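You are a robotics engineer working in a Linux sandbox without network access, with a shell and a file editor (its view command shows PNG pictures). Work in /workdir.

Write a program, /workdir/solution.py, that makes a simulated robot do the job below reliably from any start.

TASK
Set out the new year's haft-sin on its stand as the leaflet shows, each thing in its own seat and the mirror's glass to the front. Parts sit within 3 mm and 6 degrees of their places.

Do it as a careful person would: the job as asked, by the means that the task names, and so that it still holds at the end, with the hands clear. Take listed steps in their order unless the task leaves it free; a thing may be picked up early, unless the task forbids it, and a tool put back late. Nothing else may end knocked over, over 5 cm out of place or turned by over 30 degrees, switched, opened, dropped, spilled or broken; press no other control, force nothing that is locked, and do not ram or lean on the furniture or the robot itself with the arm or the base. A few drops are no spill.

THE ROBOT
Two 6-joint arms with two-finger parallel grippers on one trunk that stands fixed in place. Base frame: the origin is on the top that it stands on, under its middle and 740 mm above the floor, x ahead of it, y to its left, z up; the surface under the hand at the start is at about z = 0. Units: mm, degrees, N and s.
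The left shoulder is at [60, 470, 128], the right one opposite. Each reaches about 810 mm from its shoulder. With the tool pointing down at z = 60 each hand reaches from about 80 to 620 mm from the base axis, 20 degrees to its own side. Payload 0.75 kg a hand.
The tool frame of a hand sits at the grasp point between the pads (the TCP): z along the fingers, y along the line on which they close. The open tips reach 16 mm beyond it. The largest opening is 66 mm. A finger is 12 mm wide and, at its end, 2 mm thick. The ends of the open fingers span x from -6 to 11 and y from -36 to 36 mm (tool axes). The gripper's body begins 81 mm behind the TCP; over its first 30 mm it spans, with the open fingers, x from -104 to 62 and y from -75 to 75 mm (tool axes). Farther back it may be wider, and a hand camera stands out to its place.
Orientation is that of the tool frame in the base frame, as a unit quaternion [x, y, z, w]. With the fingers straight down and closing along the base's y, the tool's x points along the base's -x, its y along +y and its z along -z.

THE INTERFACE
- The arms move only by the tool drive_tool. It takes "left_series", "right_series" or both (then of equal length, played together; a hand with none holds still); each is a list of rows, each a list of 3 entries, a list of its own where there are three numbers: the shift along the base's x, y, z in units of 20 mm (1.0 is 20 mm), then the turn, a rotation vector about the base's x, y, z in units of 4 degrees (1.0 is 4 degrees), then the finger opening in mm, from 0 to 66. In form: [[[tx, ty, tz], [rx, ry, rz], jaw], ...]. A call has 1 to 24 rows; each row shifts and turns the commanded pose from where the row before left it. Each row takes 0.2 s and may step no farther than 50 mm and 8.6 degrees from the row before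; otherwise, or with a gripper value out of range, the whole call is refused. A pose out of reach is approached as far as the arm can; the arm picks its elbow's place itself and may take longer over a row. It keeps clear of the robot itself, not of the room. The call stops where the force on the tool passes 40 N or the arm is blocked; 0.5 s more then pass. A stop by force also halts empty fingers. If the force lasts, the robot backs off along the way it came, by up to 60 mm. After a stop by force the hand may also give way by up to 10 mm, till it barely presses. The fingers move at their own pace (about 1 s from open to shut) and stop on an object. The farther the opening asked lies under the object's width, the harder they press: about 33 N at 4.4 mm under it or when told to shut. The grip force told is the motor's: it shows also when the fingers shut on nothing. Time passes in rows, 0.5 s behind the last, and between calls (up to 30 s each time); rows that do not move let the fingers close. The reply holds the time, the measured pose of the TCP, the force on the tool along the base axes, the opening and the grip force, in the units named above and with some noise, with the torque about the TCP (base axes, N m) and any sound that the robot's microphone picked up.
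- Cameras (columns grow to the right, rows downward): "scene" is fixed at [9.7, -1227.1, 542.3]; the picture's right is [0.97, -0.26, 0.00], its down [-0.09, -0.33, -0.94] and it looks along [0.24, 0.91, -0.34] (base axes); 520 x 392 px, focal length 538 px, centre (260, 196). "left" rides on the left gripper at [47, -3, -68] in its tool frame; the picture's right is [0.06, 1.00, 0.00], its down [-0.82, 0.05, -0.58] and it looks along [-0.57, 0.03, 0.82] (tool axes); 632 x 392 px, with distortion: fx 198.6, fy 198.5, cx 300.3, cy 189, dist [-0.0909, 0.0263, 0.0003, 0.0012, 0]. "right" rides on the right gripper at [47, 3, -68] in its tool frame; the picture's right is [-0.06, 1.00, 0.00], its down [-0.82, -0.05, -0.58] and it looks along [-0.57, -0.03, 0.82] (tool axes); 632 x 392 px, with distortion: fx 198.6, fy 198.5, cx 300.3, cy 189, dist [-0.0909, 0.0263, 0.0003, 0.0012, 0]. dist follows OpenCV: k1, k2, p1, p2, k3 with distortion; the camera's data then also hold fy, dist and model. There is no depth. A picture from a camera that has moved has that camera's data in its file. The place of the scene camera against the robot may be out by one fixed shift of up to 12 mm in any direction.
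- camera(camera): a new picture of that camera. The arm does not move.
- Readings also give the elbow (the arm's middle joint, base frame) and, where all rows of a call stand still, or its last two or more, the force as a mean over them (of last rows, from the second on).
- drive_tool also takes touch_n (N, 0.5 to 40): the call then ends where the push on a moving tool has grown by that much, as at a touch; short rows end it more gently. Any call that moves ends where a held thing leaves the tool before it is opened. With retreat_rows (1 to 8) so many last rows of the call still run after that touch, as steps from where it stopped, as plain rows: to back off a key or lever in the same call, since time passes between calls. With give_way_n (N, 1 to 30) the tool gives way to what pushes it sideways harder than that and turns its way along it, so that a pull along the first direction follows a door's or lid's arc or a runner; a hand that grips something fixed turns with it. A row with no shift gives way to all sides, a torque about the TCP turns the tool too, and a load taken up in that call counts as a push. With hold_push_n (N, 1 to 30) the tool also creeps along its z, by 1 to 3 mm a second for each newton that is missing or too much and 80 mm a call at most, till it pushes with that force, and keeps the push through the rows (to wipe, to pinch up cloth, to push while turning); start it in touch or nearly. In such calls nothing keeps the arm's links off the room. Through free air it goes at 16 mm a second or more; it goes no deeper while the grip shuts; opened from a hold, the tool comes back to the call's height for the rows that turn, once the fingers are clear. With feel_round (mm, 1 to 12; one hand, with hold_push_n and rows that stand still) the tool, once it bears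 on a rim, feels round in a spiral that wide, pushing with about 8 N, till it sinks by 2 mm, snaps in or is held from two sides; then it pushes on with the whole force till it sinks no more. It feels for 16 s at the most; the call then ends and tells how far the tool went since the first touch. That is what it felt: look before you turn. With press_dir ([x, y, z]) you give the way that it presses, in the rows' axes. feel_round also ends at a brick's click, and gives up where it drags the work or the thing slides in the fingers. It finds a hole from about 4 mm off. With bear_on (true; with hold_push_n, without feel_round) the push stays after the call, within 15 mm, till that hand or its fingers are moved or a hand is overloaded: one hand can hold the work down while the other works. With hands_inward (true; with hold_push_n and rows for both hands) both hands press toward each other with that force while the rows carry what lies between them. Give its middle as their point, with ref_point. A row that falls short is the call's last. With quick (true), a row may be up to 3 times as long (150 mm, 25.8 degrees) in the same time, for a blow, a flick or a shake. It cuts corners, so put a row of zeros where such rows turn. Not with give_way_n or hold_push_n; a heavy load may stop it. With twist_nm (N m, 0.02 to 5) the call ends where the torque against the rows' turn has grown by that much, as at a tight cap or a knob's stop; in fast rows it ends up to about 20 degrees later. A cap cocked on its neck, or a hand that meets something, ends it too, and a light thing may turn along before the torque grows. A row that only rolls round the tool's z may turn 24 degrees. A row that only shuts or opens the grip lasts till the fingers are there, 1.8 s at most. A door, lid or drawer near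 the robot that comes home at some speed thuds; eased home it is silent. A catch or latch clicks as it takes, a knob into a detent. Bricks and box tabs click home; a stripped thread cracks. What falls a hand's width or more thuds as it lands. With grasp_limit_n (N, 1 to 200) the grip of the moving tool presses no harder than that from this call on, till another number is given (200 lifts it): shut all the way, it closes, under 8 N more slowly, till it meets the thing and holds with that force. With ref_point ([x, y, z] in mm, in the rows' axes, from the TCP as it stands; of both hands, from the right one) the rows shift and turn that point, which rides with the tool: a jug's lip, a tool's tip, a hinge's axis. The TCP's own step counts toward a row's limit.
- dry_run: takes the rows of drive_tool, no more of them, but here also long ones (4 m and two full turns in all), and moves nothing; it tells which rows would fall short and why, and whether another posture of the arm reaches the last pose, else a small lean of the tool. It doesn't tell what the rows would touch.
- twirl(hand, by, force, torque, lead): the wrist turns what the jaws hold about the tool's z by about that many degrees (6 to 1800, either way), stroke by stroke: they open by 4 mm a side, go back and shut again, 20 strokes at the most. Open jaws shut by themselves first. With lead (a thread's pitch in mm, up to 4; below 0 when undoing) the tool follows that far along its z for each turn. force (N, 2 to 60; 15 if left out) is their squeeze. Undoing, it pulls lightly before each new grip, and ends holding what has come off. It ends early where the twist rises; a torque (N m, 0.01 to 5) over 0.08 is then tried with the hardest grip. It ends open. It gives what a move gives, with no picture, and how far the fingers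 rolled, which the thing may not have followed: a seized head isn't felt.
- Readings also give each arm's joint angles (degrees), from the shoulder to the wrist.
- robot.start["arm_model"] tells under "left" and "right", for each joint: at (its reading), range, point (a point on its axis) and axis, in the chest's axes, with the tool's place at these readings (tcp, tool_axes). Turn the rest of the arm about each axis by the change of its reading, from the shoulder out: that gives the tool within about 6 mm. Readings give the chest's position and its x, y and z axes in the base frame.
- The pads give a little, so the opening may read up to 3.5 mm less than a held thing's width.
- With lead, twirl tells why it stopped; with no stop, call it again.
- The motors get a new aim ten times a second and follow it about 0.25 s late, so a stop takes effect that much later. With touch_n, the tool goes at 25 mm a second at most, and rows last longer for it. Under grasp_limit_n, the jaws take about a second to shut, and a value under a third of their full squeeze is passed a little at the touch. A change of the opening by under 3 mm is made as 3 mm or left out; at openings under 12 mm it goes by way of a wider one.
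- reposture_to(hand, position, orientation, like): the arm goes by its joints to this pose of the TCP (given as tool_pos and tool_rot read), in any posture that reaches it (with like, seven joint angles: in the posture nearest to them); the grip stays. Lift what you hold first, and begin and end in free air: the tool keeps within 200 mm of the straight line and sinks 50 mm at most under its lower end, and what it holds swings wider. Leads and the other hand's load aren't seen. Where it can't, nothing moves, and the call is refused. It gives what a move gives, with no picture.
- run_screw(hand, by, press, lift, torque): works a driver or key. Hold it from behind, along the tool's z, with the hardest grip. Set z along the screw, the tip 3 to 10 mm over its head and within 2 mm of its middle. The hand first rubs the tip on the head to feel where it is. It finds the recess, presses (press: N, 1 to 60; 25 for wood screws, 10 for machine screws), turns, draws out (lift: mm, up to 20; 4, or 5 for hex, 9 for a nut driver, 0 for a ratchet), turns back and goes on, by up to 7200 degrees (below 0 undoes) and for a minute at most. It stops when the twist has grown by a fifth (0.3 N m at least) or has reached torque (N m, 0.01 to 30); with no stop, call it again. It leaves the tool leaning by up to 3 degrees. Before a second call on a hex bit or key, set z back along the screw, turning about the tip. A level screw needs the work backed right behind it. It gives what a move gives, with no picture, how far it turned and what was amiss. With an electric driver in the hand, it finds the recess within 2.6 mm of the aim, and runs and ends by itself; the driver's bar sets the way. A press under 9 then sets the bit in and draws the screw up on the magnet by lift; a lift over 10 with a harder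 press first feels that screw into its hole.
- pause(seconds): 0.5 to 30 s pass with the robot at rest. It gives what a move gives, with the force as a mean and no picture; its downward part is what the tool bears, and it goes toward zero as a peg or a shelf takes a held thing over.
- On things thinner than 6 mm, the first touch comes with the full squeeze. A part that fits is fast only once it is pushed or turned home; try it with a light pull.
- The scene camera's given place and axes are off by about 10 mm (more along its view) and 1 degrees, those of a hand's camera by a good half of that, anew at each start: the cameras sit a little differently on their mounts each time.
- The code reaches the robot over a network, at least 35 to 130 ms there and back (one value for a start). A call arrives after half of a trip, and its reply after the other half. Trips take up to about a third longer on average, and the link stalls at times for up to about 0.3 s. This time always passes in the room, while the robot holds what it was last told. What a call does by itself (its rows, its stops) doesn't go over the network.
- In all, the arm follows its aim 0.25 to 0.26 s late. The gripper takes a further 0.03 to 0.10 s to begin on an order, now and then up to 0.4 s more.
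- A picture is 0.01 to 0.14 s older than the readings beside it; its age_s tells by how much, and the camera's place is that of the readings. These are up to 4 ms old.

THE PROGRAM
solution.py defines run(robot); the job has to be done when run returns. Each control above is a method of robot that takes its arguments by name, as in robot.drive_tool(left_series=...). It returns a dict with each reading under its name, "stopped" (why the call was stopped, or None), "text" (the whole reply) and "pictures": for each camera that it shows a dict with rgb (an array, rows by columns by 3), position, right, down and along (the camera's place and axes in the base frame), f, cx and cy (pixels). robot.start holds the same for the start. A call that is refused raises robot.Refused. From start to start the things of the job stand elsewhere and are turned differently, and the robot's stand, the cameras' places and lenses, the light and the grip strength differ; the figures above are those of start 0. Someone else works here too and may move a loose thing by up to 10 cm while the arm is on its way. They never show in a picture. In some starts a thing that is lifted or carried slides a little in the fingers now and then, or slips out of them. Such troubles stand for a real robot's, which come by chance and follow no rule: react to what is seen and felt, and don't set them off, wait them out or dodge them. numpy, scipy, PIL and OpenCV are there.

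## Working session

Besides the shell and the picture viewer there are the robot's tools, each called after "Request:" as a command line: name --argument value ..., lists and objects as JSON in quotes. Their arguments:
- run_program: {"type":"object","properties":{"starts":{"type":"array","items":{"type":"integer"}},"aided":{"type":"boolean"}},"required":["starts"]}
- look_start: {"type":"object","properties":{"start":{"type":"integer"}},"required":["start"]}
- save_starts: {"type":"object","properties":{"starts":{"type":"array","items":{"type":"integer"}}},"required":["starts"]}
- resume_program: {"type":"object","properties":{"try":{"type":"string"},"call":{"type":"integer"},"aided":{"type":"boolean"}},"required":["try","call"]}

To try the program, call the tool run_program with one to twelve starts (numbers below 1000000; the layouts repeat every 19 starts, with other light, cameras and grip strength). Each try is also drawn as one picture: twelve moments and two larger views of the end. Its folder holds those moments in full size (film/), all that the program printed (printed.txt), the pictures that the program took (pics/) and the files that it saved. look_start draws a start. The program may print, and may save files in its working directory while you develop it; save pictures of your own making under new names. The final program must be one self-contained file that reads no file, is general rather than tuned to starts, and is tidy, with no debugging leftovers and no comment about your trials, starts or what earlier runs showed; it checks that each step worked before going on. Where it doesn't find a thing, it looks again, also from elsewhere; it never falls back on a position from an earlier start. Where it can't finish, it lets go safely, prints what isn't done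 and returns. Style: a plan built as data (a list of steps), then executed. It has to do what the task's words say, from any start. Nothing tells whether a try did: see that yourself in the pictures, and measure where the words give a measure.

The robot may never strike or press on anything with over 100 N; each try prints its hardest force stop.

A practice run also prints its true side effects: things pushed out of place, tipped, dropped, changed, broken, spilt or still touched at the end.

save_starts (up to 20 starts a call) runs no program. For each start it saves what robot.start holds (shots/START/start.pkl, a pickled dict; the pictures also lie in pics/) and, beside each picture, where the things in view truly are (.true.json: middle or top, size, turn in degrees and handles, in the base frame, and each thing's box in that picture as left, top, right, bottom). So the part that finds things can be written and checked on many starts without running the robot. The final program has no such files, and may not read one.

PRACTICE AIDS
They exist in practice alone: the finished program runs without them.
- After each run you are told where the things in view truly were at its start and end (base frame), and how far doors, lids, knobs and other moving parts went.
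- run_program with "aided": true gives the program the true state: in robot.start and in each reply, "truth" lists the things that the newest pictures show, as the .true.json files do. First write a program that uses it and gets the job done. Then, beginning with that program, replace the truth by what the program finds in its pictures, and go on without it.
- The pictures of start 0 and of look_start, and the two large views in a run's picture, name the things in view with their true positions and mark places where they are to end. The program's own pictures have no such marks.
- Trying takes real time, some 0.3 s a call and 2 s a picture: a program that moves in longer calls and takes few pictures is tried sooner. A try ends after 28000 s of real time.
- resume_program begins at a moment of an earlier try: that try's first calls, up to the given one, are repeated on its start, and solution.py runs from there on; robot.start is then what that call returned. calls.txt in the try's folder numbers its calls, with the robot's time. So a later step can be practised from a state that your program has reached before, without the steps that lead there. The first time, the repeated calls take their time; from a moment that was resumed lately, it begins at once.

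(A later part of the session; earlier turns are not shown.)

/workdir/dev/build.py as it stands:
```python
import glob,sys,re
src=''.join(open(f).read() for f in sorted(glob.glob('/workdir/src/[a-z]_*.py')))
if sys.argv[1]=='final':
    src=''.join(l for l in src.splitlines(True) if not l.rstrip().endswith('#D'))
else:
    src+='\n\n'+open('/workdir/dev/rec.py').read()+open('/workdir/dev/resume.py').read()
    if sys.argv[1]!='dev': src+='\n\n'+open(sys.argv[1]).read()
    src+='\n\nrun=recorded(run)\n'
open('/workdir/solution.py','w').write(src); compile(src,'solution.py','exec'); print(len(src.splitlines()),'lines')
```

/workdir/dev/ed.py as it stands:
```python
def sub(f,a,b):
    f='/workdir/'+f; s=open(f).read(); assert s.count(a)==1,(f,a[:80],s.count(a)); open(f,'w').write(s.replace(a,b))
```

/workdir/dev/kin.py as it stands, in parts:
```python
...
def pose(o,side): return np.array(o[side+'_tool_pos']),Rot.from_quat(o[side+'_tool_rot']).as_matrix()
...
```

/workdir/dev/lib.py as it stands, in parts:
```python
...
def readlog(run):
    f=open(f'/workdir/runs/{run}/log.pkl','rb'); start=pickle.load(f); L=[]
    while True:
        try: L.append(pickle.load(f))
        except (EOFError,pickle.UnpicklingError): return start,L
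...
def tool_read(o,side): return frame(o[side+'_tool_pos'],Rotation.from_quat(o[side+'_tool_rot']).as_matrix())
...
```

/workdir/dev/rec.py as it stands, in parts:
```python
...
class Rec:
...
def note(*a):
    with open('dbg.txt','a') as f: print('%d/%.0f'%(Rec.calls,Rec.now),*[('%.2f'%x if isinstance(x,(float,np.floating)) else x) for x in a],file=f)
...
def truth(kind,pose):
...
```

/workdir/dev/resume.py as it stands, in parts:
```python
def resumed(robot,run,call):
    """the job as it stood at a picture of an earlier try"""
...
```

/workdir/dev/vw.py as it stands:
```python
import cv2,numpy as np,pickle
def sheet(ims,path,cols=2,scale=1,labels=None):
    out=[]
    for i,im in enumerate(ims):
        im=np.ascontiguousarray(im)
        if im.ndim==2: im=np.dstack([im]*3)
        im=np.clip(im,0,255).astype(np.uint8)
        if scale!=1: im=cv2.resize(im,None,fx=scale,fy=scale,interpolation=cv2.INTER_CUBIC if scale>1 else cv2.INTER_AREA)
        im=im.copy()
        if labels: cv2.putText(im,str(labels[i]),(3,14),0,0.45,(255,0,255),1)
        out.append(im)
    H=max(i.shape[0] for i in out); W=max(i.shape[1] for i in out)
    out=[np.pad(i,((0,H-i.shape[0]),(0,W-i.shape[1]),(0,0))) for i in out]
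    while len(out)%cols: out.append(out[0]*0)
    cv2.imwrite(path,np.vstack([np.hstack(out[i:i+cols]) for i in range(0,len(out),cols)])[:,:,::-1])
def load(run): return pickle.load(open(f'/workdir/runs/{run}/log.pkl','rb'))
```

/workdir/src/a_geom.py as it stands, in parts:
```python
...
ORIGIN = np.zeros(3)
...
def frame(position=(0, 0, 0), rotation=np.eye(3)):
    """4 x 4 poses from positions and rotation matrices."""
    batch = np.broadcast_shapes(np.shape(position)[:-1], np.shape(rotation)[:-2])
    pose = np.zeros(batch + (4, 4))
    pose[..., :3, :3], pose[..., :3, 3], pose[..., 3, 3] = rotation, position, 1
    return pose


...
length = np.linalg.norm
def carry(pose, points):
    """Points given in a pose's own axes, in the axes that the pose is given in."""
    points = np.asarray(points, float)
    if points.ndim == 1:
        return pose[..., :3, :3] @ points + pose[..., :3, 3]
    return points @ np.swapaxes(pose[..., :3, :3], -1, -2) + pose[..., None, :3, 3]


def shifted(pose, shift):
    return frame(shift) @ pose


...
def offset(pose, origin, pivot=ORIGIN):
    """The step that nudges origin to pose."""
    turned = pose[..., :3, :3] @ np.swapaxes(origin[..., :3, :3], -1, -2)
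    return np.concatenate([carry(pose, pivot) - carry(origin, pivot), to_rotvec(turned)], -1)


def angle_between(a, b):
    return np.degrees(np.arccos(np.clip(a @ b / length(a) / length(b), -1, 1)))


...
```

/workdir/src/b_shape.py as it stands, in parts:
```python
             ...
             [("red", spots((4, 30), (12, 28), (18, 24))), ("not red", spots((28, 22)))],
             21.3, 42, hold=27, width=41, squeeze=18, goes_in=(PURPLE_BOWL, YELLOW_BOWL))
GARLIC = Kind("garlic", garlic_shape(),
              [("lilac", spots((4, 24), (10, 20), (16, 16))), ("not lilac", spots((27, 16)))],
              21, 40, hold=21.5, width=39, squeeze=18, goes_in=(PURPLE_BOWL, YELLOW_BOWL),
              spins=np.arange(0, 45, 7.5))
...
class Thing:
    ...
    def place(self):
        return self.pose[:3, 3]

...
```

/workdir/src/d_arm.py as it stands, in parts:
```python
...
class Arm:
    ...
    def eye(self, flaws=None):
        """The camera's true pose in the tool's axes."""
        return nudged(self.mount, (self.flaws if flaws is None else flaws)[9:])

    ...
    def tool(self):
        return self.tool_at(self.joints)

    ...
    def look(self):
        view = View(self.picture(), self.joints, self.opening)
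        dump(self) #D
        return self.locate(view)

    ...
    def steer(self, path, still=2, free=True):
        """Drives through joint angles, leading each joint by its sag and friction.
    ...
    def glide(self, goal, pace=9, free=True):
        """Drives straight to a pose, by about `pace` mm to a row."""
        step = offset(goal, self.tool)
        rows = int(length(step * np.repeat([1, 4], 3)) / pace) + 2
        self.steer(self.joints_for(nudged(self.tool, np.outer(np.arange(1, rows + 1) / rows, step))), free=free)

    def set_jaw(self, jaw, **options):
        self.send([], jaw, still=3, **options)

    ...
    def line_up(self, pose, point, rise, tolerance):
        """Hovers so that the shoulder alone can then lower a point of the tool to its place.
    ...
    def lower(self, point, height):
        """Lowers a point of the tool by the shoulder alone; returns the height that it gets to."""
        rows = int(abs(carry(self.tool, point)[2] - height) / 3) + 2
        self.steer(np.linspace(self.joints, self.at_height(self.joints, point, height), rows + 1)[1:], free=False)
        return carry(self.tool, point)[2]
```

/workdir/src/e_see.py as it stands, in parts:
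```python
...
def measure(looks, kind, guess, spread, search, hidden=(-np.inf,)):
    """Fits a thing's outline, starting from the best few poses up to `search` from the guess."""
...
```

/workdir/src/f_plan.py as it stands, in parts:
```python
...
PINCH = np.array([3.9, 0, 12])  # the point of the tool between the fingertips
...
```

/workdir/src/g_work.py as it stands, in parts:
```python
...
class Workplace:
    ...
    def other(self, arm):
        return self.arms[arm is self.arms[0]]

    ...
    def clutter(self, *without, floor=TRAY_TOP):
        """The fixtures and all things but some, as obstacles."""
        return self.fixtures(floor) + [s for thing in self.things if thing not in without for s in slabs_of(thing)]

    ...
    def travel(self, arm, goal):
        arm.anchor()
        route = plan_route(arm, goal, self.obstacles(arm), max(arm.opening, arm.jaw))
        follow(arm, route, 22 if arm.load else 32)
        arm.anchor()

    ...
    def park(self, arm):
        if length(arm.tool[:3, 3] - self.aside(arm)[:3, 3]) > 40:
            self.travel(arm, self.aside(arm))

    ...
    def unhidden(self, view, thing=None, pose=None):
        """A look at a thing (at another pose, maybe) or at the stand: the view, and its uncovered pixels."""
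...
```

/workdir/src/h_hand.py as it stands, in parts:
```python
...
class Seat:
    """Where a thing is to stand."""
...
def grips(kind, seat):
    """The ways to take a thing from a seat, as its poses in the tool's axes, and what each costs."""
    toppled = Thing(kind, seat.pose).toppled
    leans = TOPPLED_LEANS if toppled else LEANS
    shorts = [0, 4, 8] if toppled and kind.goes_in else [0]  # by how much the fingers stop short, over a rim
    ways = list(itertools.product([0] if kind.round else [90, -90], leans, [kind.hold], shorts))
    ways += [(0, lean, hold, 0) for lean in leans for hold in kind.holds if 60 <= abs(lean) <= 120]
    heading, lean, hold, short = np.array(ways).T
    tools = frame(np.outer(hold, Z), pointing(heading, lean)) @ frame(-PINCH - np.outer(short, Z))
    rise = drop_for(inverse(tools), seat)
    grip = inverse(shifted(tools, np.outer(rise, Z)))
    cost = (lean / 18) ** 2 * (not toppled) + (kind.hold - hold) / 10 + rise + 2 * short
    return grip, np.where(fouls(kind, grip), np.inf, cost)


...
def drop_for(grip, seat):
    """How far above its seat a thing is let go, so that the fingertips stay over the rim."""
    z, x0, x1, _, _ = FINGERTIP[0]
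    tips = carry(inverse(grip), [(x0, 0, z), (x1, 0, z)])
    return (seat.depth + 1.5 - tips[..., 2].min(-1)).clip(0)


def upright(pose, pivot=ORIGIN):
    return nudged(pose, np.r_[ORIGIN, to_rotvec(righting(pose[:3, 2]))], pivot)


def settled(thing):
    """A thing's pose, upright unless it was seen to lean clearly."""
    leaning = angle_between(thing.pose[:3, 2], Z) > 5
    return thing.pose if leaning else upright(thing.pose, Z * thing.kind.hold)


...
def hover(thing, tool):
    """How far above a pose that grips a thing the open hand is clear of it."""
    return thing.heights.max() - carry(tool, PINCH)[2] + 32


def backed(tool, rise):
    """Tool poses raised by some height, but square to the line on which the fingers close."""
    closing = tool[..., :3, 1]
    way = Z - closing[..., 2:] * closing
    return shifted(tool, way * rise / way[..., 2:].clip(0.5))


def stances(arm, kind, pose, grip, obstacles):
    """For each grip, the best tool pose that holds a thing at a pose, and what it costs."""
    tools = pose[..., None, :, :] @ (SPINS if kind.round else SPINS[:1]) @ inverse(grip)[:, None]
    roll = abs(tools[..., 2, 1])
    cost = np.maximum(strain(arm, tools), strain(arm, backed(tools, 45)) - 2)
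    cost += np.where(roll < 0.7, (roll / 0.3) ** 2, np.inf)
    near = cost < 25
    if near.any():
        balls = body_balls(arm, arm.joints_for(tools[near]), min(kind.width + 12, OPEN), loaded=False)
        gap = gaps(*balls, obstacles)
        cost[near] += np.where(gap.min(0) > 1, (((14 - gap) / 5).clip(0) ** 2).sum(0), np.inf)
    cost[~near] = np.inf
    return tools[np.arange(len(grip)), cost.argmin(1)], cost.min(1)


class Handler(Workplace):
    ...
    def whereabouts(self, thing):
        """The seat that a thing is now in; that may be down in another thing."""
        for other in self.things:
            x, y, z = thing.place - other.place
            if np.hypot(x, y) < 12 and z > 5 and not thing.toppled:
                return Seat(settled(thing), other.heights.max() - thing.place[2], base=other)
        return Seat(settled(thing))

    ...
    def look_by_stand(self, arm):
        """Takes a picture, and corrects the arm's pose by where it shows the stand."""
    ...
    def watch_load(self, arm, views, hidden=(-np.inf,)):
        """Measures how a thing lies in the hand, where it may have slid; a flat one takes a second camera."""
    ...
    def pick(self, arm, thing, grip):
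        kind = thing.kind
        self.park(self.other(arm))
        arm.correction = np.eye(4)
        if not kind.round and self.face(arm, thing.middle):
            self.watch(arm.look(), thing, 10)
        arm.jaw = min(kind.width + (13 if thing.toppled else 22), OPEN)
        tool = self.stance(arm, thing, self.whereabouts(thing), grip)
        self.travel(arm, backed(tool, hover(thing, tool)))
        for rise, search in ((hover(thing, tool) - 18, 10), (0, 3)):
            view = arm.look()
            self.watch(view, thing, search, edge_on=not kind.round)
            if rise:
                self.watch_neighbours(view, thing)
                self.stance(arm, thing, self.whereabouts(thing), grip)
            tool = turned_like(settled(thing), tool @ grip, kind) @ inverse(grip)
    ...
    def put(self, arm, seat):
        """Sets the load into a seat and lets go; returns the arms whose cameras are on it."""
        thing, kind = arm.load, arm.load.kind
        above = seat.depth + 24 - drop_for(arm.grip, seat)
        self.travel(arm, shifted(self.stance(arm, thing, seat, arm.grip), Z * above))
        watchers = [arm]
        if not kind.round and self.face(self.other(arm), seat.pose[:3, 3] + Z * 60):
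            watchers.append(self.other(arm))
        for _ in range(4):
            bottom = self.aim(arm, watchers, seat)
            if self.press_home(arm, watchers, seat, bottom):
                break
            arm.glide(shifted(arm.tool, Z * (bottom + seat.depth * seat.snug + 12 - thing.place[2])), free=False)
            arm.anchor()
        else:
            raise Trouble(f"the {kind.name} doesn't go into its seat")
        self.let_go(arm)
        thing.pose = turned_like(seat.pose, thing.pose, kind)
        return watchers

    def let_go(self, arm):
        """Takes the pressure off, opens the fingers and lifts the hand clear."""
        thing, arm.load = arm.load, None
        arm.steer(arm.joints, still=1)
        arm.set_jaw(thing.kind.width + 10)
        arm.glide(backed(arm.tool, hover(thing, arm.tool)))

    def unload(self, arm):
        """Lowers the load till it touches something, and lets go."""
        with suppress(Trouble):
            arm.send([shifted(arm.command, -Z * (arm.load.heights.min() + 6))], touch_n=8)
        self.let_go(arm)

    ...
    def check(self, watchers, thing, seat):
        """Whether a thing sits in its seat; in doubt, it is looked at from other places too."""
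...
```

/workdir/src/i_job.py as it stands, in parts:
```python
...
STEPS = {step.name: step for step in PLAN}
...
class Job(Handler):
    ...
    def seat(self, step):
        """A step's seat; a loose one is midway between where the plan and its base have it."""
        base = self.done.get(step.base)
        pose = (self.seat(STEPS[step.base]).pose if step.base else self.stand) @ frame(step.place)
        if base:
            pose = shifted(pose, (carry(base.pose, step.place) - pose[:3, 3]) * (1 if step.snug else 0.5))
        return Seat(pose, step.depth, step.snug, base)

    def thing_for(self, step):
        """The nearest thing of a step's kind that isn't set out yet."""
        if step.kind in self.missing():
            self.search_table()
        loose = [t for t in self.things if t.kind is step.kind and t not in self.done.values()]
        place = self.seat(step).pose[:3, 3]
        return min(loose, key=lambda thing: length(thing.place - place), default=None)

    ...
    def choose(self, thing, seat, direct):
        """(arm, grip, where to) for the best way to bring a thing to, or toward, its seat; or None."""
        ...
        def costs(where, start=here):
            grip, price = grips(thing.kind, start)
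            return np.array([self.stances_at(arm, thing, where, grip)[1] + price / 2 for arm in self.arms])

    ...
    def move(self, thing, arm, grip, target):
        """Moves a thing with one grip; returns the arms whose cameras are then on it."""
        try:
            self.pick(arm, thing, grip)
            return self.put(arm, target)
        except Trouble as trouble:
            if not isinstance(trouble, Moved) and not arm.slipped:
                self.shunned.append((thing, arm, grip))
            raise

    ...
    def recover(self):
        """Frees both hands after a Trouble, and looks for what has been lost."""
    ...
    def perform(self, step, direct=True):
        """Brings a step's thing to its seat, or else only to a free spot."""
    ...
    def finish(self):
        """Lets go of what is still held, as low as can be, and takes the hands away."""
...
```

```bash
cd /workdir; cp -r src old/src_044; cd dev; cat ed.py; python - <<'E'
from ed import sub
sub('src/b_shape.py','21.3, 42, hold=27, width=41, squeeze=18','21.3, 42, hold=21.5, width=42, squeeze=18')
sub('src/b_shape.py','21, 40, hold=21.5, width=39, squeeze=18','21, 40, hold=16.5, width=40.5, squeeze=18')
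sub('src/h_hand.py','''    shorts = [0, 4, 8] if toppled and kind.goes_in else [0]  # by how much the fingers stop short, over a rim''',
'''    shorts = range(0, 13, 3) if toppled and kind.goes_in else [0]  # by how much the fingers stop short, over a rim''')
sub('src/h_hand.py','''def stances(arm, kind, pose, grip, obstacles):
    """For each grip, the best tool pose that holds a thing at a pose, and what it costs."""''',
'''def stances(arm, kind, pose, grip, obstacles, closing=ORIGIN):
    """For each grip, the best tool pose that holds a thing at a pose, closing along a line maybe, and its cost."""''')
sub('src/h_hand.py','''    cost += np.where(roll < 0.7, (roll / 0.3) ** 2, np.inf)
''','''    aligned = abs(tools[..., :3, 1] @ closing) >= 0.97 * length(closing)
    cost += np.where((roll < 0.7) & aligned, (roll / 0.3) ** 2, np.inf)
''')
sub('src/h_hand.py','''    def let_go(self, arm):
        """Takes the pressure off, opens the fingers and lifts the hand clear."""
        thing, arm.load = arm.load, None
        arm.steer(arm.joints, still=1)
''','''    def shove(self, arm, thing, seat):
        """Centres a thing that stands loosely in its seat, by a pinch about the seat's middle; tells whether it did."""
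        kind, here = thing.kind, self.whereabouts(thing)
        if seat.snug or not seat.base or here.base is not seat.base or angle_between(here.pose[:3, 2], Z) > 1:
            return False
        grip, price = grips(kind, seat)
        miss = (thing.place - seat.pose[:3, 3]) * (1, 1, 0)
        tools, cost = stances(arm, kind, seat.pose, grip, self.clutter(thing, seat.base), miss)
        note('  shove',miss,(cost+price).min(),truth(kind,thing.pose)) #D
        if np.isinf(cost + price).all():
            return False
        tool, arm.jaw = tools[(cost + price).argmin()], kind.width + 12
        self.travel(arm, backed(tool, hover(thing, tool)))
        for _ in range(2):
            self.look_by_stand(arm)
            arm.line_up(tool, PINCH, 9, 0.4)
        arm.lower(PINCH, carry(tool, PINCH)[2])
        arm.set_jaw(0, grasp_limit_n=4)
        note('  pinched',arm.opening,offset(arm.tool,tool,PINCH),Rec.last[arm.side+'_finger_force']) #D
        self.let_go(arm, thing)
        return True

    def let_go(self, arm, thing):
        """Takes the pressure off, opens the fingers and lifts the hand clear."""
        arm.load = None
        arm.steer(arm.joints, still=1)
''')
sub('src/h_hand.py','''        self.let_go(arm)
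        thing.pose = turned_like''','''        self.let_go(arm, thing)
        thing.pose = turned_like''')
sub('src/h_hand.py','''touch_n=8)
        self.let_go(arm)''','''touch_n=8)
        self.let_go(arm, arm.load)''')
sub('src/h_hand.py','''        kind = thing.kind
        self.park(self.other(arm))
        arm.correction = np.eye(4)
''','''        kind, arm.correction = thing.kind, np.eye(4)
''')
sub('src/i_job.py','''        try:
            self.pick(arm, thing, grip)
''','''        try:
            self.park(self.other(arm))
            if self.shove(arm, thing, target):
                return [arm]
            self.pick(arm, thing, grip)
''')
E
grep -n "let_go\|\.pick(" ../src/*.py *.py | cut -c1-120; grep -n "def truth" -A12 rec.py; grep -n "STEP garlic\|STEP apple\|STEP review" ../runs/043_start107/dbg.txt ../runs/044_start113/dbg.txt
```

```text
def sub(f,a,b):
    f='/workdir/'+f; s=open(f).read(); assert s.count(a)==1,(f,a[:80],s.count(a)); open(f,'w').write(s.replace(a,b))
../src/h_hand.py:309:        self.let_go(arm, thing)
../src/h_hand.py:332:        self.let_go(arm, thing)
../src/h_hand.py:335:    def let_go(self, arm, thing):
../src/h_hand.py:346:        self.let_go(arm, arm.load)
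../src/i_job.py:125:            self.pick(arm, thing, grip)
x_neck.py:9:            J.pick(way[0],g,way[1])
x_top.py:5:    J.pick(arm,th,grip[n])
22:def truth(kind,pose):
23-    T=Rec.truth
24-    if isinstance(T,dict): T=T.get('things')
25-    if not T: return ''
26-    key={'red egg':'red wooden','blue egg':'blue wooden','candle':'red candle'}.get(kind.name,kind.name)
27-    c=[t for t in T if key in t['name'] and 'holder' not in t['name']]
28-    if not c: return 'T-'
29-    t=min(c,key=lambda t:length(np.array(t['centre'][:2])-pose[:2,3]))
30-    return 'T %g,%g,%g t%g'%(*t['centre'][:2],t['foot_top_z'][0],t['tilt'])
31-def dump(arm):
32-    J=Rec.job
33-    with open('state.pkl','ab') as f: pickle.dump((Rec.calls,dict(stand=J.stand,holders=J.holders,homes=[t.home for t in J.things],things=[(t.kind.name,t.pose) for t in J.things],done={k:J.things.index(t) for k,t in getattr(J,'done',{}).items() if t in J.things},arms=[dict(joints=a.joints,opening=a.opening,flaws=a.flaws,correction=a.correction,adrift=a.adrift,sag=a.sag,grip=a.grip,first_grip=a.first_grip,load=J.things.index(a.load) if a.load else None) for a in J.arms])),f)
../runs/043_start107/dbg.txt:741:529/997 STEP garlic True
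../runs/043_start107/dbg.txt:773:553/1040 STEP apple True
../runs/043_start107/dbg.txt:805:575/1080 STEP review
../runs/044_start113/dbg.txt:664:470/838 STEP garlic True
../runs/044_start113/dbg.txt:694:491/878 STEP apple True
../runs/044_start113/dbg.txt:736:520/925 STEP review
```

```bash
cd /workdir; sed -n 470,476p runs/044_start113/calls.txt; cat > dev/x_fruit.py <<'E'
def run(robot):
    J=resumed(robot,'044_start113',473)
    rng=np.random.default_rng(1)
    for k in range(4):
      for name in ('garlic','apple'):
        step=STEPS[name]; note('CYCLE',name,k)
        if k%2:
            try:
                th=J.thing_for(step); seat=J.seat(step); a=rng.uniform(0,6.28)
                seat.pose=shifted(seat.pose,3.0*np.array([np.cos(a),np.sin(a),0]))
                w=J.move(th,*J.choose(th,seat,True)); J.check(w,th,J.seat(step))
            except Trouble as t:
                note('TROUBLE',t); J.recover()
        J.perform(step)
        if k<3:
            J.done.pop(name,None); J.perform(step,direct=False)
    J.finish()
E
python dev/build.py dev/x_fruit.py
```

```text
470 837.6 s camera
471 838.9 s reposture_to
472 844.5 s drive_tool
473 847.9 s drive_tool
474 848.0 s camera
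475 849.8 s drive_tool
476 849.9 s camera
2208 lines
```

```bash
cd /workdir; sed -i "s/113',473/113',474/" dev/x_fruit.py; python dev/build.py dev/x_fruit.py
```

```text
2208 lines
```

Request:
resume_program --try "044_start113" --call 474 --aided true

```text
start 113: the program crashed; ended at 1847 s after 426 calls; force stops 0; side effects: none; picture: runs/048_start113/film.png
truly, at the start (base frame, mm): white sumac bowl middle [56.0, -176.0, 21.0], turned 61.0 degrees; small yellow bowl middle [168.0, 223.0, 17.0], turned 77.0 degrees; blue coin bowl middle [368.0, 239.0, 25.0], turned 104.0 degrees; small purple bowl middle [429.0, -327.0, 23.0], turned 146.0 degrees; pink pudding bowl middle [330.0, -212.0, 23.0], turned 156.0 degrees; teal sprout bowl middle [430.0, 445.0, 31.0], turned -39.0 degrees; green oleaster bowl middle [158.0, -217.0, 21.0], turned -86.0 degrees; small red apple middle [251.0, 260.0, 26.0], turned -117.0 degrees; garlic bulb middle [435.0, -212.0, 26.0], turned -90.0 degrees; red wooden egg middle [470.0, 325.0, 33.0], turned -90.0 degrees; blue wooden egg middle [490.0, 100.0, 30.0], turned -90.0 degrees; arched mirror middle [505.0, -275.0, 81.0], turned -90.0 degrees; brass candlestick middle [526.0, 179.0, 40.0], turned -40.0 degrees; red candle middle [510.0, -65.0, 49.0], turned -90.0 degrees; brass candlestick middle [483.0, 19.0, 40.0], turned 151.0 degrees; red candle middle [510.0, -135.0, 49.0], turned -90.0 degrees
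truly, at the end (base frame, mm): white sumac bowl middle [262.0, 125.0, 36.0], turned -19.0 degrees; small yellow bowl middle [262.0, 48.0, 32.0], turned 49.0 degrees; blue coin bowl middle [263.0, -28.0, 34.0], turned 117.0 degrees; small purple bowl middle [262.0, -105.0, 32.0], turned 94.0 degrees; pink pudding bowl middle [331.0, 86.0, 32.0], turned 144.0 degrees; teal sprout bowl middle [332.0, 10.0, 46.0], turned -46.0 degrees; green oleaster bowl middle [331.0, -66.0, 36.0], turned -1.0 degrees; small red apple middle [133.0, -23.0, 20.0], turned -145.0 degrees; garlic bulb middle [261.0, -105.0, 47.0], turned -81.0 degrees; red wooden egg middle [336.0, 152.0, 53.0], turned -129.0 degrees; blue wooden egg middle [336.0, -132.0, 53.0], turned -157.0 degrees; arched mirror middle [412.0, 10.0, 102.0], turned -91.0 degrees; brass candlestick middle [413.0, 131.0, 67.0], turned -50.0 degrees; red candle middle [412.0, 132.0, 127.0], turned -106.0 degrees; brass candlestick middle [412.0, -113.0, 67.0], turned 155.0 degrees; red candle middle [412.0, -113.0, 127.0], turned -79.0 degrees
apple: the apple doesn't sit right
apple: the apple doesn't sit right
garlic: right arm: the garlic has slipped out
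garlic: right arm: the garlic has slipped out
garlic: right arm: the garlic has slipped out
garlic: right arm: the garlic has slipped out
garlic: right arm: the garlic has slipped out
garlic: right arm: the garlic has slipped out
garlic: the garlic wasn't gripped
garlic: the garlic wasn't gripped
garlic: the garlic isn't where it was
apple: the apple wasn't gripped
Traceback (most recent call last):
  File "solution.py", line 2148, in wrapped
    try: run(Rec(robot))
         ~~~^^^^^^^^^^^^
  File "solution.py", line 2199, in run
    w=J.move(th,*J.choose(th,seat,True)); J.check(w,th,J.seat(step))
TypeError: Value after * must be an iterable, not NoneType
```

```bash
cd /workdir; grep -E "CYCLE|shut|TROUBLE|check|down|shove|pinched" runs/048_start113/dbg.txt | cut -c1-150 | sed -E 's/ +/ /g' | head -120
```

```text
0/0 CYCLE garlic 0
6/870 shut 39.20 15.60
18/888 down -0.42 seen [-0.26 0.18 -0.39] tilt 0.36
22/893 check 0.96 53 43/44 [ 0.03 -0.88 -0.03 0.01 -0.05 0.62] [-0.37 -1.01 0.61 1.05 -2.81 0.99] T 262,-104,27 t0
28/903 shut 34.00 15.70
36/916 down -1.83 seen [-0.55 -1. -1.51] tilt 0.06
39/921 CYCLE apple 0
47/941 shut 40.00 16.40
57/956 down 0.58 seen [ 0.45 -0.28 0.51] tilt 0.12
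61/961 check 0.82 82 56/58 [ 2.02 -0.81 0.56 0.45 0.27 0.03] [ 1.88 -0.57 1.09 1.58 0.92 0.12] T 265,47,27 t0
63/964 check 0.75 164 110/116 [ 1.92 -1.4 0.83 0.2 0.11 0.2 ] [ 1.78 -0.84 1.75 2.82 0.21 -0.11] T 265,47,27 t0
65/967 check 0.72 197 140/144 [ 1.97 -1.47 0.45 -0.26 0.06 0.2 ] [ 1.95 -1.59 0.45 -0.81 0.12 0.11] T 265,47,27 t0
65/967 TROUBLE the apple doesn't sit right
65/967 shove [ 1.95 -1.57 0. ] 6.24 T 265,47,27 t0
75/983 pinched 41.10 [ 0.19 -0.51 -0.26 -0.28 -0.15 -0.24] 2.50
79/987 check 0.75 77 53/60 [ 1.96 -0.24 0.51 0.29 0.23 -0.19] [ 2.86 0.02 2.92 0.3 -2.03 0.19] T 265,48,27 t0
86/1001 shut 39.60 15.00
95/1014 down 0.83 seen [ 0.36 -0.3 0.94] tilt 0.09
98/1019 CYCLE garlic 1
107/1064 shut 39.20 16.00
115/1076 down -1.00 seen [ 0.42 -0.64 -0.76] tilt 0.17
119/1081 check 0.98 54 43/41 [-1.56 -0.01 -0.06 0.01 0.02 37.83] [-1.65 -0. 0.09 -1.09 0.61 37.66] T 261,-104,26 t1
119/1081 shove [-1.57 -0.01 -0. ] 10.43 T 261,-104,26 t1
129/1097 pinched 32.20 [ 0.35 -0.24 1.26 -0.08 -0.46 0.16] 3.20
133/1102 check 1.00 58 45/47 [ 0.43 -0.3 0.19 0.02 -0.04 1.33] [ 0.37 -0.63 0.8 1.91 -1.16 1.23] T 263,-104,27 t0
139/1113 shut 33.30 15.60
147/1126 down -1.38 seen [ 0.22 -1.21 -1.31] tilt 0.29
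150/1131 CYCLE apple 1
159/1153 shut 40.00 16.70
175/1174 down -0.94 seen [ 0.25 0.23 -0.67] tilt 0.05
179/1179 check 0.85 84 59/60 [ 2.05 -0.19 0.52 0.07 0.11 0.2 ] [ 2.03 -0.06 0.89 0.31 0.15 -0.04] T 265,48,26 t1
179/1179 shove [ 2. -0.16 0. ] 6.55 T 265,48,26 t1
186/1190 pinched 41.80 [-2.62 -2.08 -0.29 0.04 -0.37 -0.59] 4.20
190/1195 check 0.79 85 65/70 [-2.25 -1.44 0.62 0.25 -0.32 -0.27] [-2.12 -0.88 1.54 1.43 -1.79 -0.21] T 260,47,27 t0
192/1198 check 0.82 191 130/134 [-2.31 -1.56 0.58 0.29 -0.44 0.15] [-2.25 -1.46 0.81 0.86 -1.62 -0.35] T 260,47,27 t0
194/1201 check 0.82 233 164/166 [-2.32 -1.64 0.42 -0.08 -0.45 0.09] [-2.28 -1.62 0.55 -0.1 -1.25 -0.07] T 260,47,27 t0
194/1201 TROUBLE the apple doesn't sit right
194/1201 shove [-2.16 -1.66 0. ] 5.40 T 260,47,27 t0
206/1220 pinched 40.70 [ 0.32 -0.38 -0.38 0.16 -0.16 -0.17] 3.00
210/1225 check 0.78 80 54/57 [-0.21 0.11 0.71 0.37 0.08 0.01] [-0.28 0.38 1.42 1.42 -0.03 -0.26] T 262,48,27 t0
216/1234 shut 40.00 15.90
224/1246 down 0.94 seen [ 1.75 -0.47 1.11] tilt 0.24
227/1251 CYCLE garlic 2
237/1286 shut 39.20 16.20
251/1305 down -0.36 seen [-0.49 0.27 -0.56] tilt 0.54
255/1310 check 0.98 54 45/46 [ 1.29 -1.61 -0.11 -0.03 -0.04 1.91] [ 1.36 -1.6 -0.11 -1.53 0.29 1.61] T 264,-105,27 t0
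261/1320 shut 32.90 16.10
262/1322 TROUBLE right arm: the garlic has slipped out
276/1374 shut 32.90 15.80
277/1376 TROUBLE right arm: the garlic has slipped out
291/1427 shut 32.60 16.50
292/1429 TROUBLE right arm: the garlic has slipped out
306/1484 shut 40.00 15.30
307/1486 TROUBLE right arm: the garlic has slipped out
321/1536 shut 32.60 15.40
322/1538 TROUBLE right arm: the garlic has slipped out
336/1594 shut 40.70 16.00
337/1597 TROUBLE right arm: the garlic has slipped out
351/1648 shut 53.60 15.60
351/1648 TROUBLE the garlic wasn't gripped
364/1698 shut 53.30 15.40
364/1698 TROUBLE the garlic wasn't gripped
373/1742 TROUBLE the garlic isn't where it was
373/1742 CYCLE apple 2
384/1771 shut 40.00 15.80
393/1784 down -1.93 seen [-1.09 1.03 -1.89] tilt 1.04
397/1794 check 0.90 91 61/63 [-1.35 1.32 0.51 -0.1 -0.09 0.05] [-1.48 1.43 1.03 -0.19 0.27 -0.11] T 261,49,27 t0
403/1803 shut 53.30 15.00
403/1803 TROUBLE the apple wasn't gripped
415/1830 shut 39.60 15.50
423/1842 down 0.57 seen [-0.52 -1.63 0.47] tilt 0.26
426/1847 CYCLE garlic 3
 w=J.move(th,*J.choose(th,seat,True)); J.check(w,th,J.seat(step))
```

```bash
cd /workdir; awk -F/ '$1>=179 && $1<=187' runs/048_start113/dbg.txt | cut -c1-170; cat > dev/t2.py <<'E'
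from lib import *
import sys
start,L=readlog(sys.argv[1])
for a,b in zip(sys.argv[2::2],sys.argv[3::2]):
  prev=None
  for k in range(int(a)-1,int(b)):
    n,kw,o=L[k]
    side='left' if 'left_series' in kw or kw.get('camera')=='left' or kw.get('hand')=='left' else 'right'
    if side+'_tool_pos' not in o: print(k+1,n); continue
    T=tool_read(o,side); p=carry(T,PINCH)
    print(k+1,n,len(kw.get(side+'_series',[])),side,p,'' if prev is None else offset(T,prev,PINCH),o[side+'_opening'],o[side+'_wrist_force'],'close',T[:3,1]); prev=T
  print()
E
cd dev; python t2.py 048_start113 15 21 54 60 248 254 183 187
```

```text
179/1179   drift 0.92 433 [ 0.18 -0.09  0.7  -0.06  0.03  0.04]
179/1179   check 0.85 84 59/60 [ 2.05 -0.19  0.52  0.07  0.11  0.2 ] [ 2.03 -0.06  0.89  0.31  0.15 -0.04] T 265,48,26 t1
179/1179 STEP apple True
179/1179 choose apple left 5.15 direct True lean 0.00 [263.41  51.38  26.7 ] [0. 0. 1.]
179/1179   shove [ 2.   -0.16  0.  ] 6.55 T 265,48,26 t1
179/1179   route left 13.18 [34.71 29.18] [269.  49. 119.] [269.  49. 119.] [263.  49. 114.] [263.  49. 114.]
181/1182   drift 0.99 349 [ 0.32  0.31  0.09  0.02  0.03 -0.02]
181/1182   line [ 2.59 -3.  ] dz 39.70 dq [-0.13  1.7   5.31  0.17 -7.94 -0.37]
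182/1185   line [ 0.46 -0.51] dz 0.83 dq [-0.13  0.02  0.16  0.27 -0.39  0.03]
183/1186   line [-0.06  0.17] dz 0.30 dq [-0.15  0.01  0.04  0.36 -0.    0.03]
184/1186   drift 0.99 282 [ 0.38  0.08  0.26 -0.01  0.03 -0.05]
184/1186   line [0.   0.03] dz 0.14 dq [-0.16  0.02  0.01  0.39  0.01 -0.02]
186/1190   pinched 41.80 [-2.62 -2.08 -0.29  0.04 -0.37 -0.59] 4.20
15 drive_tool 3 right [ 272.37 -106.91   58.92]  39.2 [0.2, 2.2, 0.1] close [-0.88  0.47 -0.03]
16 camera
17 drive_tool 6 right [ 271.42 -108.43   50.61] [-0.95 -1.52 -8.3  -1.08  0.68 -0.12] 39.2 [-1.6, -3.2, 0.3] close [-0.88  0.47 -0.03]
18 camera
19 drive_tool 2 right [ 271.01 -108.96   50.52] [-0.41 -0.53 -0.09 -0.16  0.04 -0.  ] 39.2 [-0.7, -1.2, -2.7] close [-0.88  0.47 -0.03]
20 drive_tool 3 right [ 270.68 -108.65   50.73] [-0.33  0.31  0.2   0.04  0.16 -0.  ] 50.3 [-1.1, -0.3, -1.4] close [-0.88  0.47 -0.03]
21 drive_tool 10 right [ 270.69 -107.41  111.71] [ 0.02  1.25 60.98  0.22 -0.14 -0.15] 50.3 [0.1, -0.2, -3.5] close [-0.88  0.47 -0.03]

54 drive_tool 3 left [261.6   39.51  60.49]  40.0 [0.8, -3.6, 0.3] close [0.93 0.37 0.04]
55 camera
56 drive_tool 6 left [261.78  40.48  53.14] [ 0.17  0.97 -7.35  0.8   0.15 -0.08] 40.0 [-0.8, 2.2, 1.1] close [0.93 0.37 0.04]
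57 camera
58 drive_tool 2 left [262.2   39.74  53.02] [ 0.43 -0.75 -0.12 -0.22 -0.13 -0.  ] 40.0 [3.5, -8.4, -0.6] close [0.93 0.37 0.04]
59 drive_tool 3 left [262.53  39.96  53.03] [ 0.32  0.22  0.01  0.1  -0.07 -0.16] 52.2 [2.3, -3.7, -0.9] close [0.93 0.37 0.04]
60 drive_tool 9 left [262.13  40.64 107.32] [-0.4   0.68 54.29 -0.07 -0.09  0.32] 52.2 [-1.0, 0.4, -4.1] close [0.93 0.38 0.04]

248 drive_tool 3 right [ 272.23 -109.63   59.01]  39.2 [2.2, 2.7, -0.7] close [-0.85  0.53 -0.04]
249 camera
250 drive_tool 6 right [ 271.61 -110.96   50.4 ] [-0.62 -1.33 -8.61 -1.1   0.57 -0.03] 39.2 [-2.3, -3.3, 1.9] close [-0.85  0.53 -0.05]
251 camera
252 drive_tool 2 right [ 271.5  -111.49   50.32] [-0.11 -0.53 -0.09 -0.16  0.04 -0.  ] 39.2 [-1.7, -2.3, -1.2] close [-0.85  0.53 -0.05]
253 drive_tool 3 right [ 271.28 -111.07   50.41] [-0.22  0.42  0.09  0.1   0.05 -0.1 ] 50.3 [-0.2, 0.4, 0.0] close [-0.85  0.53 -0.04]
254 drive_tool 10 right [ 271.   -110.82  107.89] [-0.28  0.25 57.48  0.21 -0.15 -0.15] 50.3 [-1.4, -0.3, -3.8] close [-0.85  0.53 -0.04]

183 drive_tool 3 left [261.72  39.21  62.11]  55.1 [2.2, -2.9, -0.5] close [ 0.99 -0.11  0.07]
184 camera
185 drive_tool 7 left [261.85  39.27  52.74] [ 0.13  0.06 -9.37  0.76  0.36 -0.07] 55.1 [-1.2, 2.1, 1.9] close [ 0.99 -0.12  0.06]
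186 drive_tool 3 left [258.43  38.37  52.53] [-3.42 -0.9  -0.2   0.01  0.15 -0.25] 41.8 [-2.1, 0.0, 5.4] close [ 0.99 -0.12  0.06]
187 drive_tool 2 left [258.43  38.37  52.63] [0.  0.  0.1 0.  0.  0. ] 41.8 [-0.4, 3.0, 0.7] close [ 0.99 -0.12  0.06]
```

```bash
cd /workdir; cat > dev/x_fruit.py <<'E'
def run(robot):
    J=resumed(robot,'044_start113',474)
    mode=[0]
    def let_go(arm,thing):
        before=arm.tool@arm.grip; arm.load=None; t0=arm.tool
        if mode[0]==1: arm.set_jaw(arm.opening+3.3)
        if mode[0]==2: arm.set_jaw(arm.opening+3.0); arm.set_jaw(arm.opening+3.0)
        o=arm.opening
        arm.set_jaw(thing.kind.width+10)
        v=arm.look(); k=thing.kind
        g=frame((*before[:2,3],thing.home[2,3]),upright(before)[:3,:3])
        fit=measure([J.unhidden(v,thing)],k,g,[4,4,0.3,0.3,0.3,4],[3,3,0,0,0,0])
        d=offset(fit.pose,before,Z*k.hold)[:3]
        note('REL',k.name,mode[0],'open',o,'share',fit.share,'tool axes',d@arm.tool[:3,:3],'hand',offset(arm.tool,t0,PINCH)[:3],truth(k,fit.pose))
        arm.glide(backed(arm.tool, hover(thing, arm.tool)))
    J.let_go=let_go
    for name in ('garlic','apple'):
        th=J.thing_for(STEPS[name]); arm,grip,_=J.choose(th,J.seat(STEPS[name]),True); home=settled(th)
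        for k in range(12):
            mode[0]=k%2
            try:
                J.park(J.other(arm)); J.pick(arm,th,grip)
                seat=Seat(frame(home[:3,3]),22.7)
                drop=drop_for(arm.grip,seat)
                arm.glide(shifted(arm.tool,Z*(home[2,3]+drop+9-th.place[2]))); arm.lower(arm.grip[:3,3],home[2,3]+drop)
                J.watch_load(arm,[arm.look()])
                J.let_go(arm,th); th.pose=frame((*th.place[:2],home[2,3]),upright(th.pose)[:3,:3])
            except Trouble as t:
                note('TROUBLE',t); J.recover()
    J.finish()
E
python dev/build.py dev/x_fruit.py
```

```text
2221 lines
```

Request:
resume_program --try "044_start113" --call 474 --aided true

```text
start 113: the program ran to its end; ended at 1417 s after 353 calls; force stops 0; side effects: none; picture: runs/049_start113/film.png
truly, at the start (base frame, mm): white sumac bowl middle [56.0, -176.0, 21.0], turned 61.0 degrees; small yellow bowl middle [168.0, 223.0, 17.0], turned 77.0 degrees; blue coin bowl middle [368.0, 239.0, 25.0], turned 104.0 degrees; small purple bowl middle [429.0, -327.0, 23.0], turned 146.0 degrees; pink pudding bowl middle [330.0, -212.0, 23.0], turned 156.0 degrees; teal sprout bowl middle [430.0, 445.0, 31.0], turned -39.0 degrees; green oleaster bowl middle [158.0, -217.0, 21.0], turned -86.0 degrees; small red apple middle [251.0, 260.0, 26.0], turned -117.0 degrees; garlic bulb middle [435.0, -212.0, 26.0], turned -90.0 degrees; red wooden egg middle [470.0, 325.0, 33.0], turned -90.0 degrees; blue wooden egg middle [490.0, 100.0, 30.0], turned -90.0 degrees; arched mirror middle [505.0, -275.0, 81.0], turned -90.0 degrees; brass candlestick middle [526.0, 179.0, 40.0], turned -40.0 degrees; red candle middle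 [510.0, -65.0, 49.0], turned -90.0 degrees; brass candlestick middle [483.0, 19.0, 40.0], turned 151.0 degrees; red candle middle [510.0, -135.0, 49.0], turned -90.0 degrees
truly, at the end (base frame, mm): white sumac bowl middle [262.0, 125.0, 36.0], turned -19.0 degrees; small yellow bowl middle [263.0, 48.0, 32.0], turned 41.0 degrees; blue coin bowl middle [263.0, -28.0, 34.0], turned 117.0 degrees; small purple bowl middle [262.0, -103.0, 32.0], turned 112.0 degrees; pink pudding bowl middle [331.0, 86.0, 32.0], turned 144.0 degrees; teal sprout bowl middle [332.0, 10.0, 46.0], turned -46.0 degrees; green oleaster bowl middle [331.0, -66.0, 36.0], turned -1.0 degrees; small red apple middle [251.0, 315.0, 26.0], turned -114.0 degrees; garlic bulb middle [411.0, -225.0, 26.0], turned -87.0 degrees; red wooden egg middle [336.0, 152.0, 53.0], turned -129.0 degrees; blue wooden egg middle [336.0, -132.0, 53.0], turned -157.0 degrees; arched mirror middle [412.0, 10.0, 102.0], turned -91.0 degrees; brass candlestick middle [413.0, 132.0, 67.0], turned -50.0 degrees; red candle middle [413.0, 132.0, 127.0], turned -106.0 degrees; brass candlestick middle [412.0, -113.0, 67.0], turned 155.0 degrees; red candle middle [412.0, -113.0, 127.0], turned -79.0 degrees
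```

```bash
cd /workdir; grep -E "REL|TROUBLE" runs/049_start113/dbg.txt | sed -E 's/ +/ /g' | cut -d' ' -f3- | sort -s -k1,2 | cut -c1-150
```

```text
apple 0 open 40.00 share 0.74 tool axes [0.57 1.73 6.46] hand [ 0.42 0.36 -0.02] T 248,264,6 t1
apple 0 open 40.30 share 0.82 tool axes [-0.18 0.2 7.89] hand [-0.38 0.88 -1.72] T 247,273,6 t0
apple 0 open 41.10 share 0.85 tool axes [0.37 0.11 6.37] hand [ 0.52 0.12 -0.12] T 243,279,6 t0
apple 0 open 41.10 share 0.83 tool axes [ 0.51 -0.41 6.82] hand [ 0.22 0.36 -0.02] T 239,286,6 t0
apple 0 open 41.10 share 0.75 tool axes [ 0.56 -0.57 5.07] hand [ 0.29 0.48 -0.59] T 233,293,6 t0
apple 0 open 40.70 share 0.78 tool axes [-0.18 -0.05 6.01] hand [-0.24 -0.13 -0.64] T 228,299,6 t0
apple 1 open 43.70 share 0.84 tool axes [ 0.22 -0.09 6.67] hand [ 0.72 0.48 -0.03] T 246,268,6 t0
apple 1 open 42.50 share 0.85 tool axes [-0.17 -0.5 5.6 ] hand [ 0.19 -0.11 0. ] T 245,277,6 t0
apple 1 open 44.00 share 0.85 tool axes [ 0.9 -0.06 6.69] hand [-0.39 1.39 -1.05] T 242,283,6 t0
apple 1 open 43.70 share 0.74 tool axes [ 1. -0.91 5.22] hand [-0.78 0.5 -0.53] T 236,289,6 t0
apple 1 open 44.00 share 0.78 tool axes [ 0.67 -0.1 5.75] hand [-0.47 0.61 -0.17] T 231,295,6 t0
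apple 1 open 43.30 share 0.29 tool axes [3.43 0.63 6.54] hand [-0.89 0.41 -0.81] T 251,315,-7 t74
garlic 0 open 39.20 share 0.52 tool axes [-1.05 -1.6 14.87] hand [-0.86 -0.88 -1.97] T 434,-213,6 t0
garlic 0 open 39.20 share 0.59 tool axes [-0.43 -0.61 11.01] hand [ 0.76 0.53 -0.28] T 431,-215,6 t0
garlic 0 open 39.20 share 0.52 tool axes [-1.87 -0.27 12.97] hand [ 0.1 0.1 -0.09] T 427,-215,6 t0
garlic 0 open 39.20 share 0.73 tool axes [-0.1 -0.24 6.9 ] hand [-0.02 0.09 0.01] T 422,-216,6 t0
garlic 0 open 39.20 share 0.56 tool axes [-0.6 -0.78 12.15] hand [ 0.22 0.21 -0.19] T 417,-220,6 t0
garlic 0 open 39.20 share 0.73 tool axes [ 0.05 -0.49 6.89] hand [0.21 0. 0. ] T 412,-223,6 t0
garlic 1 open 44.40 share 0.48 tool axes [-1.5 -0.27 12.45] hand [-0.95 -0.85 -2.26] T 433,-215,6 t0
garlic 1 open 42.20 share 0.52 tool axes [-1.21 -1.3 13.93] hand [-2.24 -1.05 -2.28] T 429,-215,6 t0
garlic 1 open 42.20 share 0.64 tool axes [-0.3 -0.53 5.75] hand [ 0.84 0.42 -0.08] T 424,-215,6 t0
garlic 1 open 42.20 share 0.63 tool axes [-0.72 -0.9 8.25] hand [-0.41 0.44 -0.08] T 420,-218,6 t0
garlic 1 open 42.20 share 0.54 tool axes [-0.37 0.04 7.26] hand [ 0.1 0.1 -0.09] T 415,-221,6 t0
garlic 1 open 42.20 share 0.72 tool axes [ 0.17 -0.26 5.84] hand [ 0.34 0.32 -0.29] T 411,-225,6 t0
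```

```bash
cd /workdir; awk -F/ '$1>=255 && $1<=404' runs/048_start113/dbg.txt | grep -E "choose|watch|glide|shut|TROUBLE|hunt garlic [1-9]" | sed -E 's/ +/ /g' | cut -c1-135 | sed -n '1,8p;30,85p'
```

```text
255/1310 choose garlic right 17.82 direct False lean 0.00 [136. -64. 0.] [0. 0. 1.]
257/1314 watch garlic 1.00 56 0.94 [-0.03 0.05 0.65 0.03 0.04 0.91] [ 266.45 -101.9 27.42] T 264,-105,27 t0
258/1316 glide [0.3 0.44 0.05 0.27 0.1 0.2 ]
259/1316 watch garlic 0.97 66 0.91 [-0.07 -0.07 -0.08 -0.01 -0. 43.94] [ 266.38 -101.98 27.34] T 264,-105,27 t0
260/1318 glide [-0.48 -0.35 0.1 -0.3 -0.22 -0.07]
261/1320 shut 32.90 16.10
262/1322 TROUBLE right arm: the garlic has slipped out
269/1334 hunt garlic 72 0.74 55 69.70 [ 267.21 -102.17 47.72] [0. 0. 1.] T 264,-105,26 t0
306/1484 shut 40.00 15.30
307/1486 TROUBLE right arm: the garlic has slipped out
314/1498 hunt garlic 72 0.67 50 73.06 [ 263.72 -100.51 47.03] [-0. 0. 1.] T 261,-104,27 t0
314/1498 choose garlic right 17.56 direct False lean 0.00 [136. -64. 0.] [0. 0. 1.]
317/1530 watch garlic 0.98 58 0.94 [ 0.07 -0.76 0.23 0.08 0.08 38.62] [ 263.79 -101.27 27.26] T 261,-104,27 t0
318/1532 glide [ 0.86 -0.23 0.64 -0.06 -0.15 0.01]
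319/1532 watch garlic 0.98 64 0.91 [-0.17 0.2 -0.08 -0. 0.01 0.36] [ 263.62 -101.07 27.18] T 261,-104,27 t0
320/1534 glide [ 0.42 -0.13 -0.18 -0.2 -0.1 0.07]
321/1536 shut 32.60 15.40
322/1538 TROUBLE right arm: the garlic has slipped out
329/1550 hunt garlic 70 0.71 52 71.70 [ 265.12 -100.62 47.61] [0. 0. 1.] T 262,-104,27 t0
329/1550 choose garlic right 16.98 direct False lean 0.00 [136. -64. 0.] [0. 0. 1.]
332/1584 watch garlic 0.98 57 0.94 [ 0.09 -0.46 0. 0.17 -0.04 -1.5 ] [ 265.21 -101.09 27.61] T 262,-104,27 t0
333/1586 glide [ 0.58 -0.94 0.78 -0.13 -0.12 0.11]
334/1586 watch garlic 1.00 66 0.91 [-0.24 0.25 -0.3 -0.02 -0.01 43.54] [ 264.97 -100.84 27.31] T 262,-104,27 t0
335/1588 glide [ 0.65 0.82 0.18 -0.17 -0.1 0.3 ]
336/1594 shut 40.70 16.00
337/1597 TROUBLE right arm: the garlic has slipped out
344/1609 hunt garlic 74 0.76 57 72.02 [ 264.8 -101.8 47.52] [-0. 0. 1.] T 262,-106,27 t0
344/1609 choose garlic right 17.07 direct False lean 0.00 [136. -64. 0.] [0. 0. 1.]
347/1642 watch garlic 1.00 58 0.94 [-0.04 -0.33 -0.38 0.03 0.04 1.46] [ 264.76 -102.14 27.14] T 262,-106,27 t0
348/1644 glide [-0. -0.02 -0.69 -0.13 -0.12 0.1 ]
349/1644 watch garlic 0.99 66 0.90 [-0.05 -0.17 -0.02 -0.06 0.66 -0.19] [ 264.51 -102.33 27.13] T 262,-106,27 t0
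350/1646 glide [-0.15 -0.68 0.19 -0.18 0.04 -0.01]
351/1648 shut 53.60 15.60
351/1648 TROUBLE the garlic wasn't gripped
357/1660 hunt garlic 68 0.61 46 70.08 [ 263.42 -102.35 47.4 ] [0.01 0. 1. ] T 260,-105,27 t0
357/1660 choose garlic right 19.06 direct False lean 15.00 [136. -42. 0.] [0. 0. 1.]
360/1692 watch garlic 1.00 56 0.73 [-0.11 0.71 -0.28 0.36 -0.57 35.83] [ 263.27 -101.65 27.11] T 260,-105,27 t0
361/1694 glide [-0.31 1.25 -1.45 -0.23 0.09 0.25]
362/1694 watch garlic 1.00 63 0.75 [ 0.01 0.22 -0.1 0.01 -0. -0.64] [ 263.28 -101.42 27.01] T 260,-105,27 t0
363/1696 glide [-0.11 -0.25 1.19 0.38 -0.18 -0.12]
364/1698 shut 53.30 15.40
364/1698 TROUBLE the garlic wasn't gripped
370/1711 hunt garlic 76 0.68 51 77.25 [ 263.41 -101.62 47.43] [-0. 0. 1.] T 261,-105,27 t0
370/1711 choose garlic right 19.04 direct False lean 15.00 [136. -20. 0.] [0. 0. 1.]
373/1742 watch garlic 0.52 32 0.83 [ 3.02 4.21 0.64 -0. 0.05 38.86] [266.43 -97.41 28.07] T 261,-105,27 t0
373/1742 hunt garlic 89 0.55 30 126.86 [267.84 -92.28 33.75] [-0. 0. 1.] T 261,-105,27 t0
373/1742 TROUBLE the garlic isn't where it was
373/1742 choose apple left 0.01 direct True lean 0.00 [263.41 51.38 26.7 ] [0. 0. 1.]
377/1760 watch apple 0.79 81 0.91 [ 1.38 -0.66 0.53 -0.03 -0.02 0.08] [115.39 67.33 0.53] T 114,67,0 t0
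378/1762 glide [ 2.51 0.82 -0.41 -0.13 0.27 0.14]
379/1763 glide [ 2.06 0.31 -1.46 0.2 0.15 0.21]
380/1765 glide [ 1.73 0.39 -1.06 0.15 0.2 0.22]
381/1765 watch apple 0.84 95 0.92 [ 0.1 0.15 0.4 0.03 -0.01 -0.26] [115.49 67.49 0.93] T 114,67,0 t0
382/1767 glide [ 1.81 -0.49 0.5 0.1 0.26 0.31]
383/1768 glide [ 0.5 -0.49 0.61 -0.15 -0.09 -0.14]
384/1771 shut 40.00 15.80
397/1794 choose apple left 12.17 direct False lean 0.00 [136. 2. 0.] [0. 0. 1.]
399/1797 watch apple 0.89 93 0.91 [-0.04 -0.24 1.04 0.09 0.11 -0.09] [262.01 52.47 28.25] T 261,49,27 t0
400/1799 glide [ 0.48 0.69 0.2 -0.11 -0.04 0.16]
401/1799 watch apple 0.84 97 0.92 [-0.2 0.27 -0.05 0.06 0.05 0.11] [261.79 52.76 28.2 ] T 261,49,27 t0
402/1801 glide [-1.04 0.68 0.45 -0.25 -0.08 0.02]
403/1803 shut 53.30 15.00
403/1803 TROUBLE the apple wasn't gripped
```

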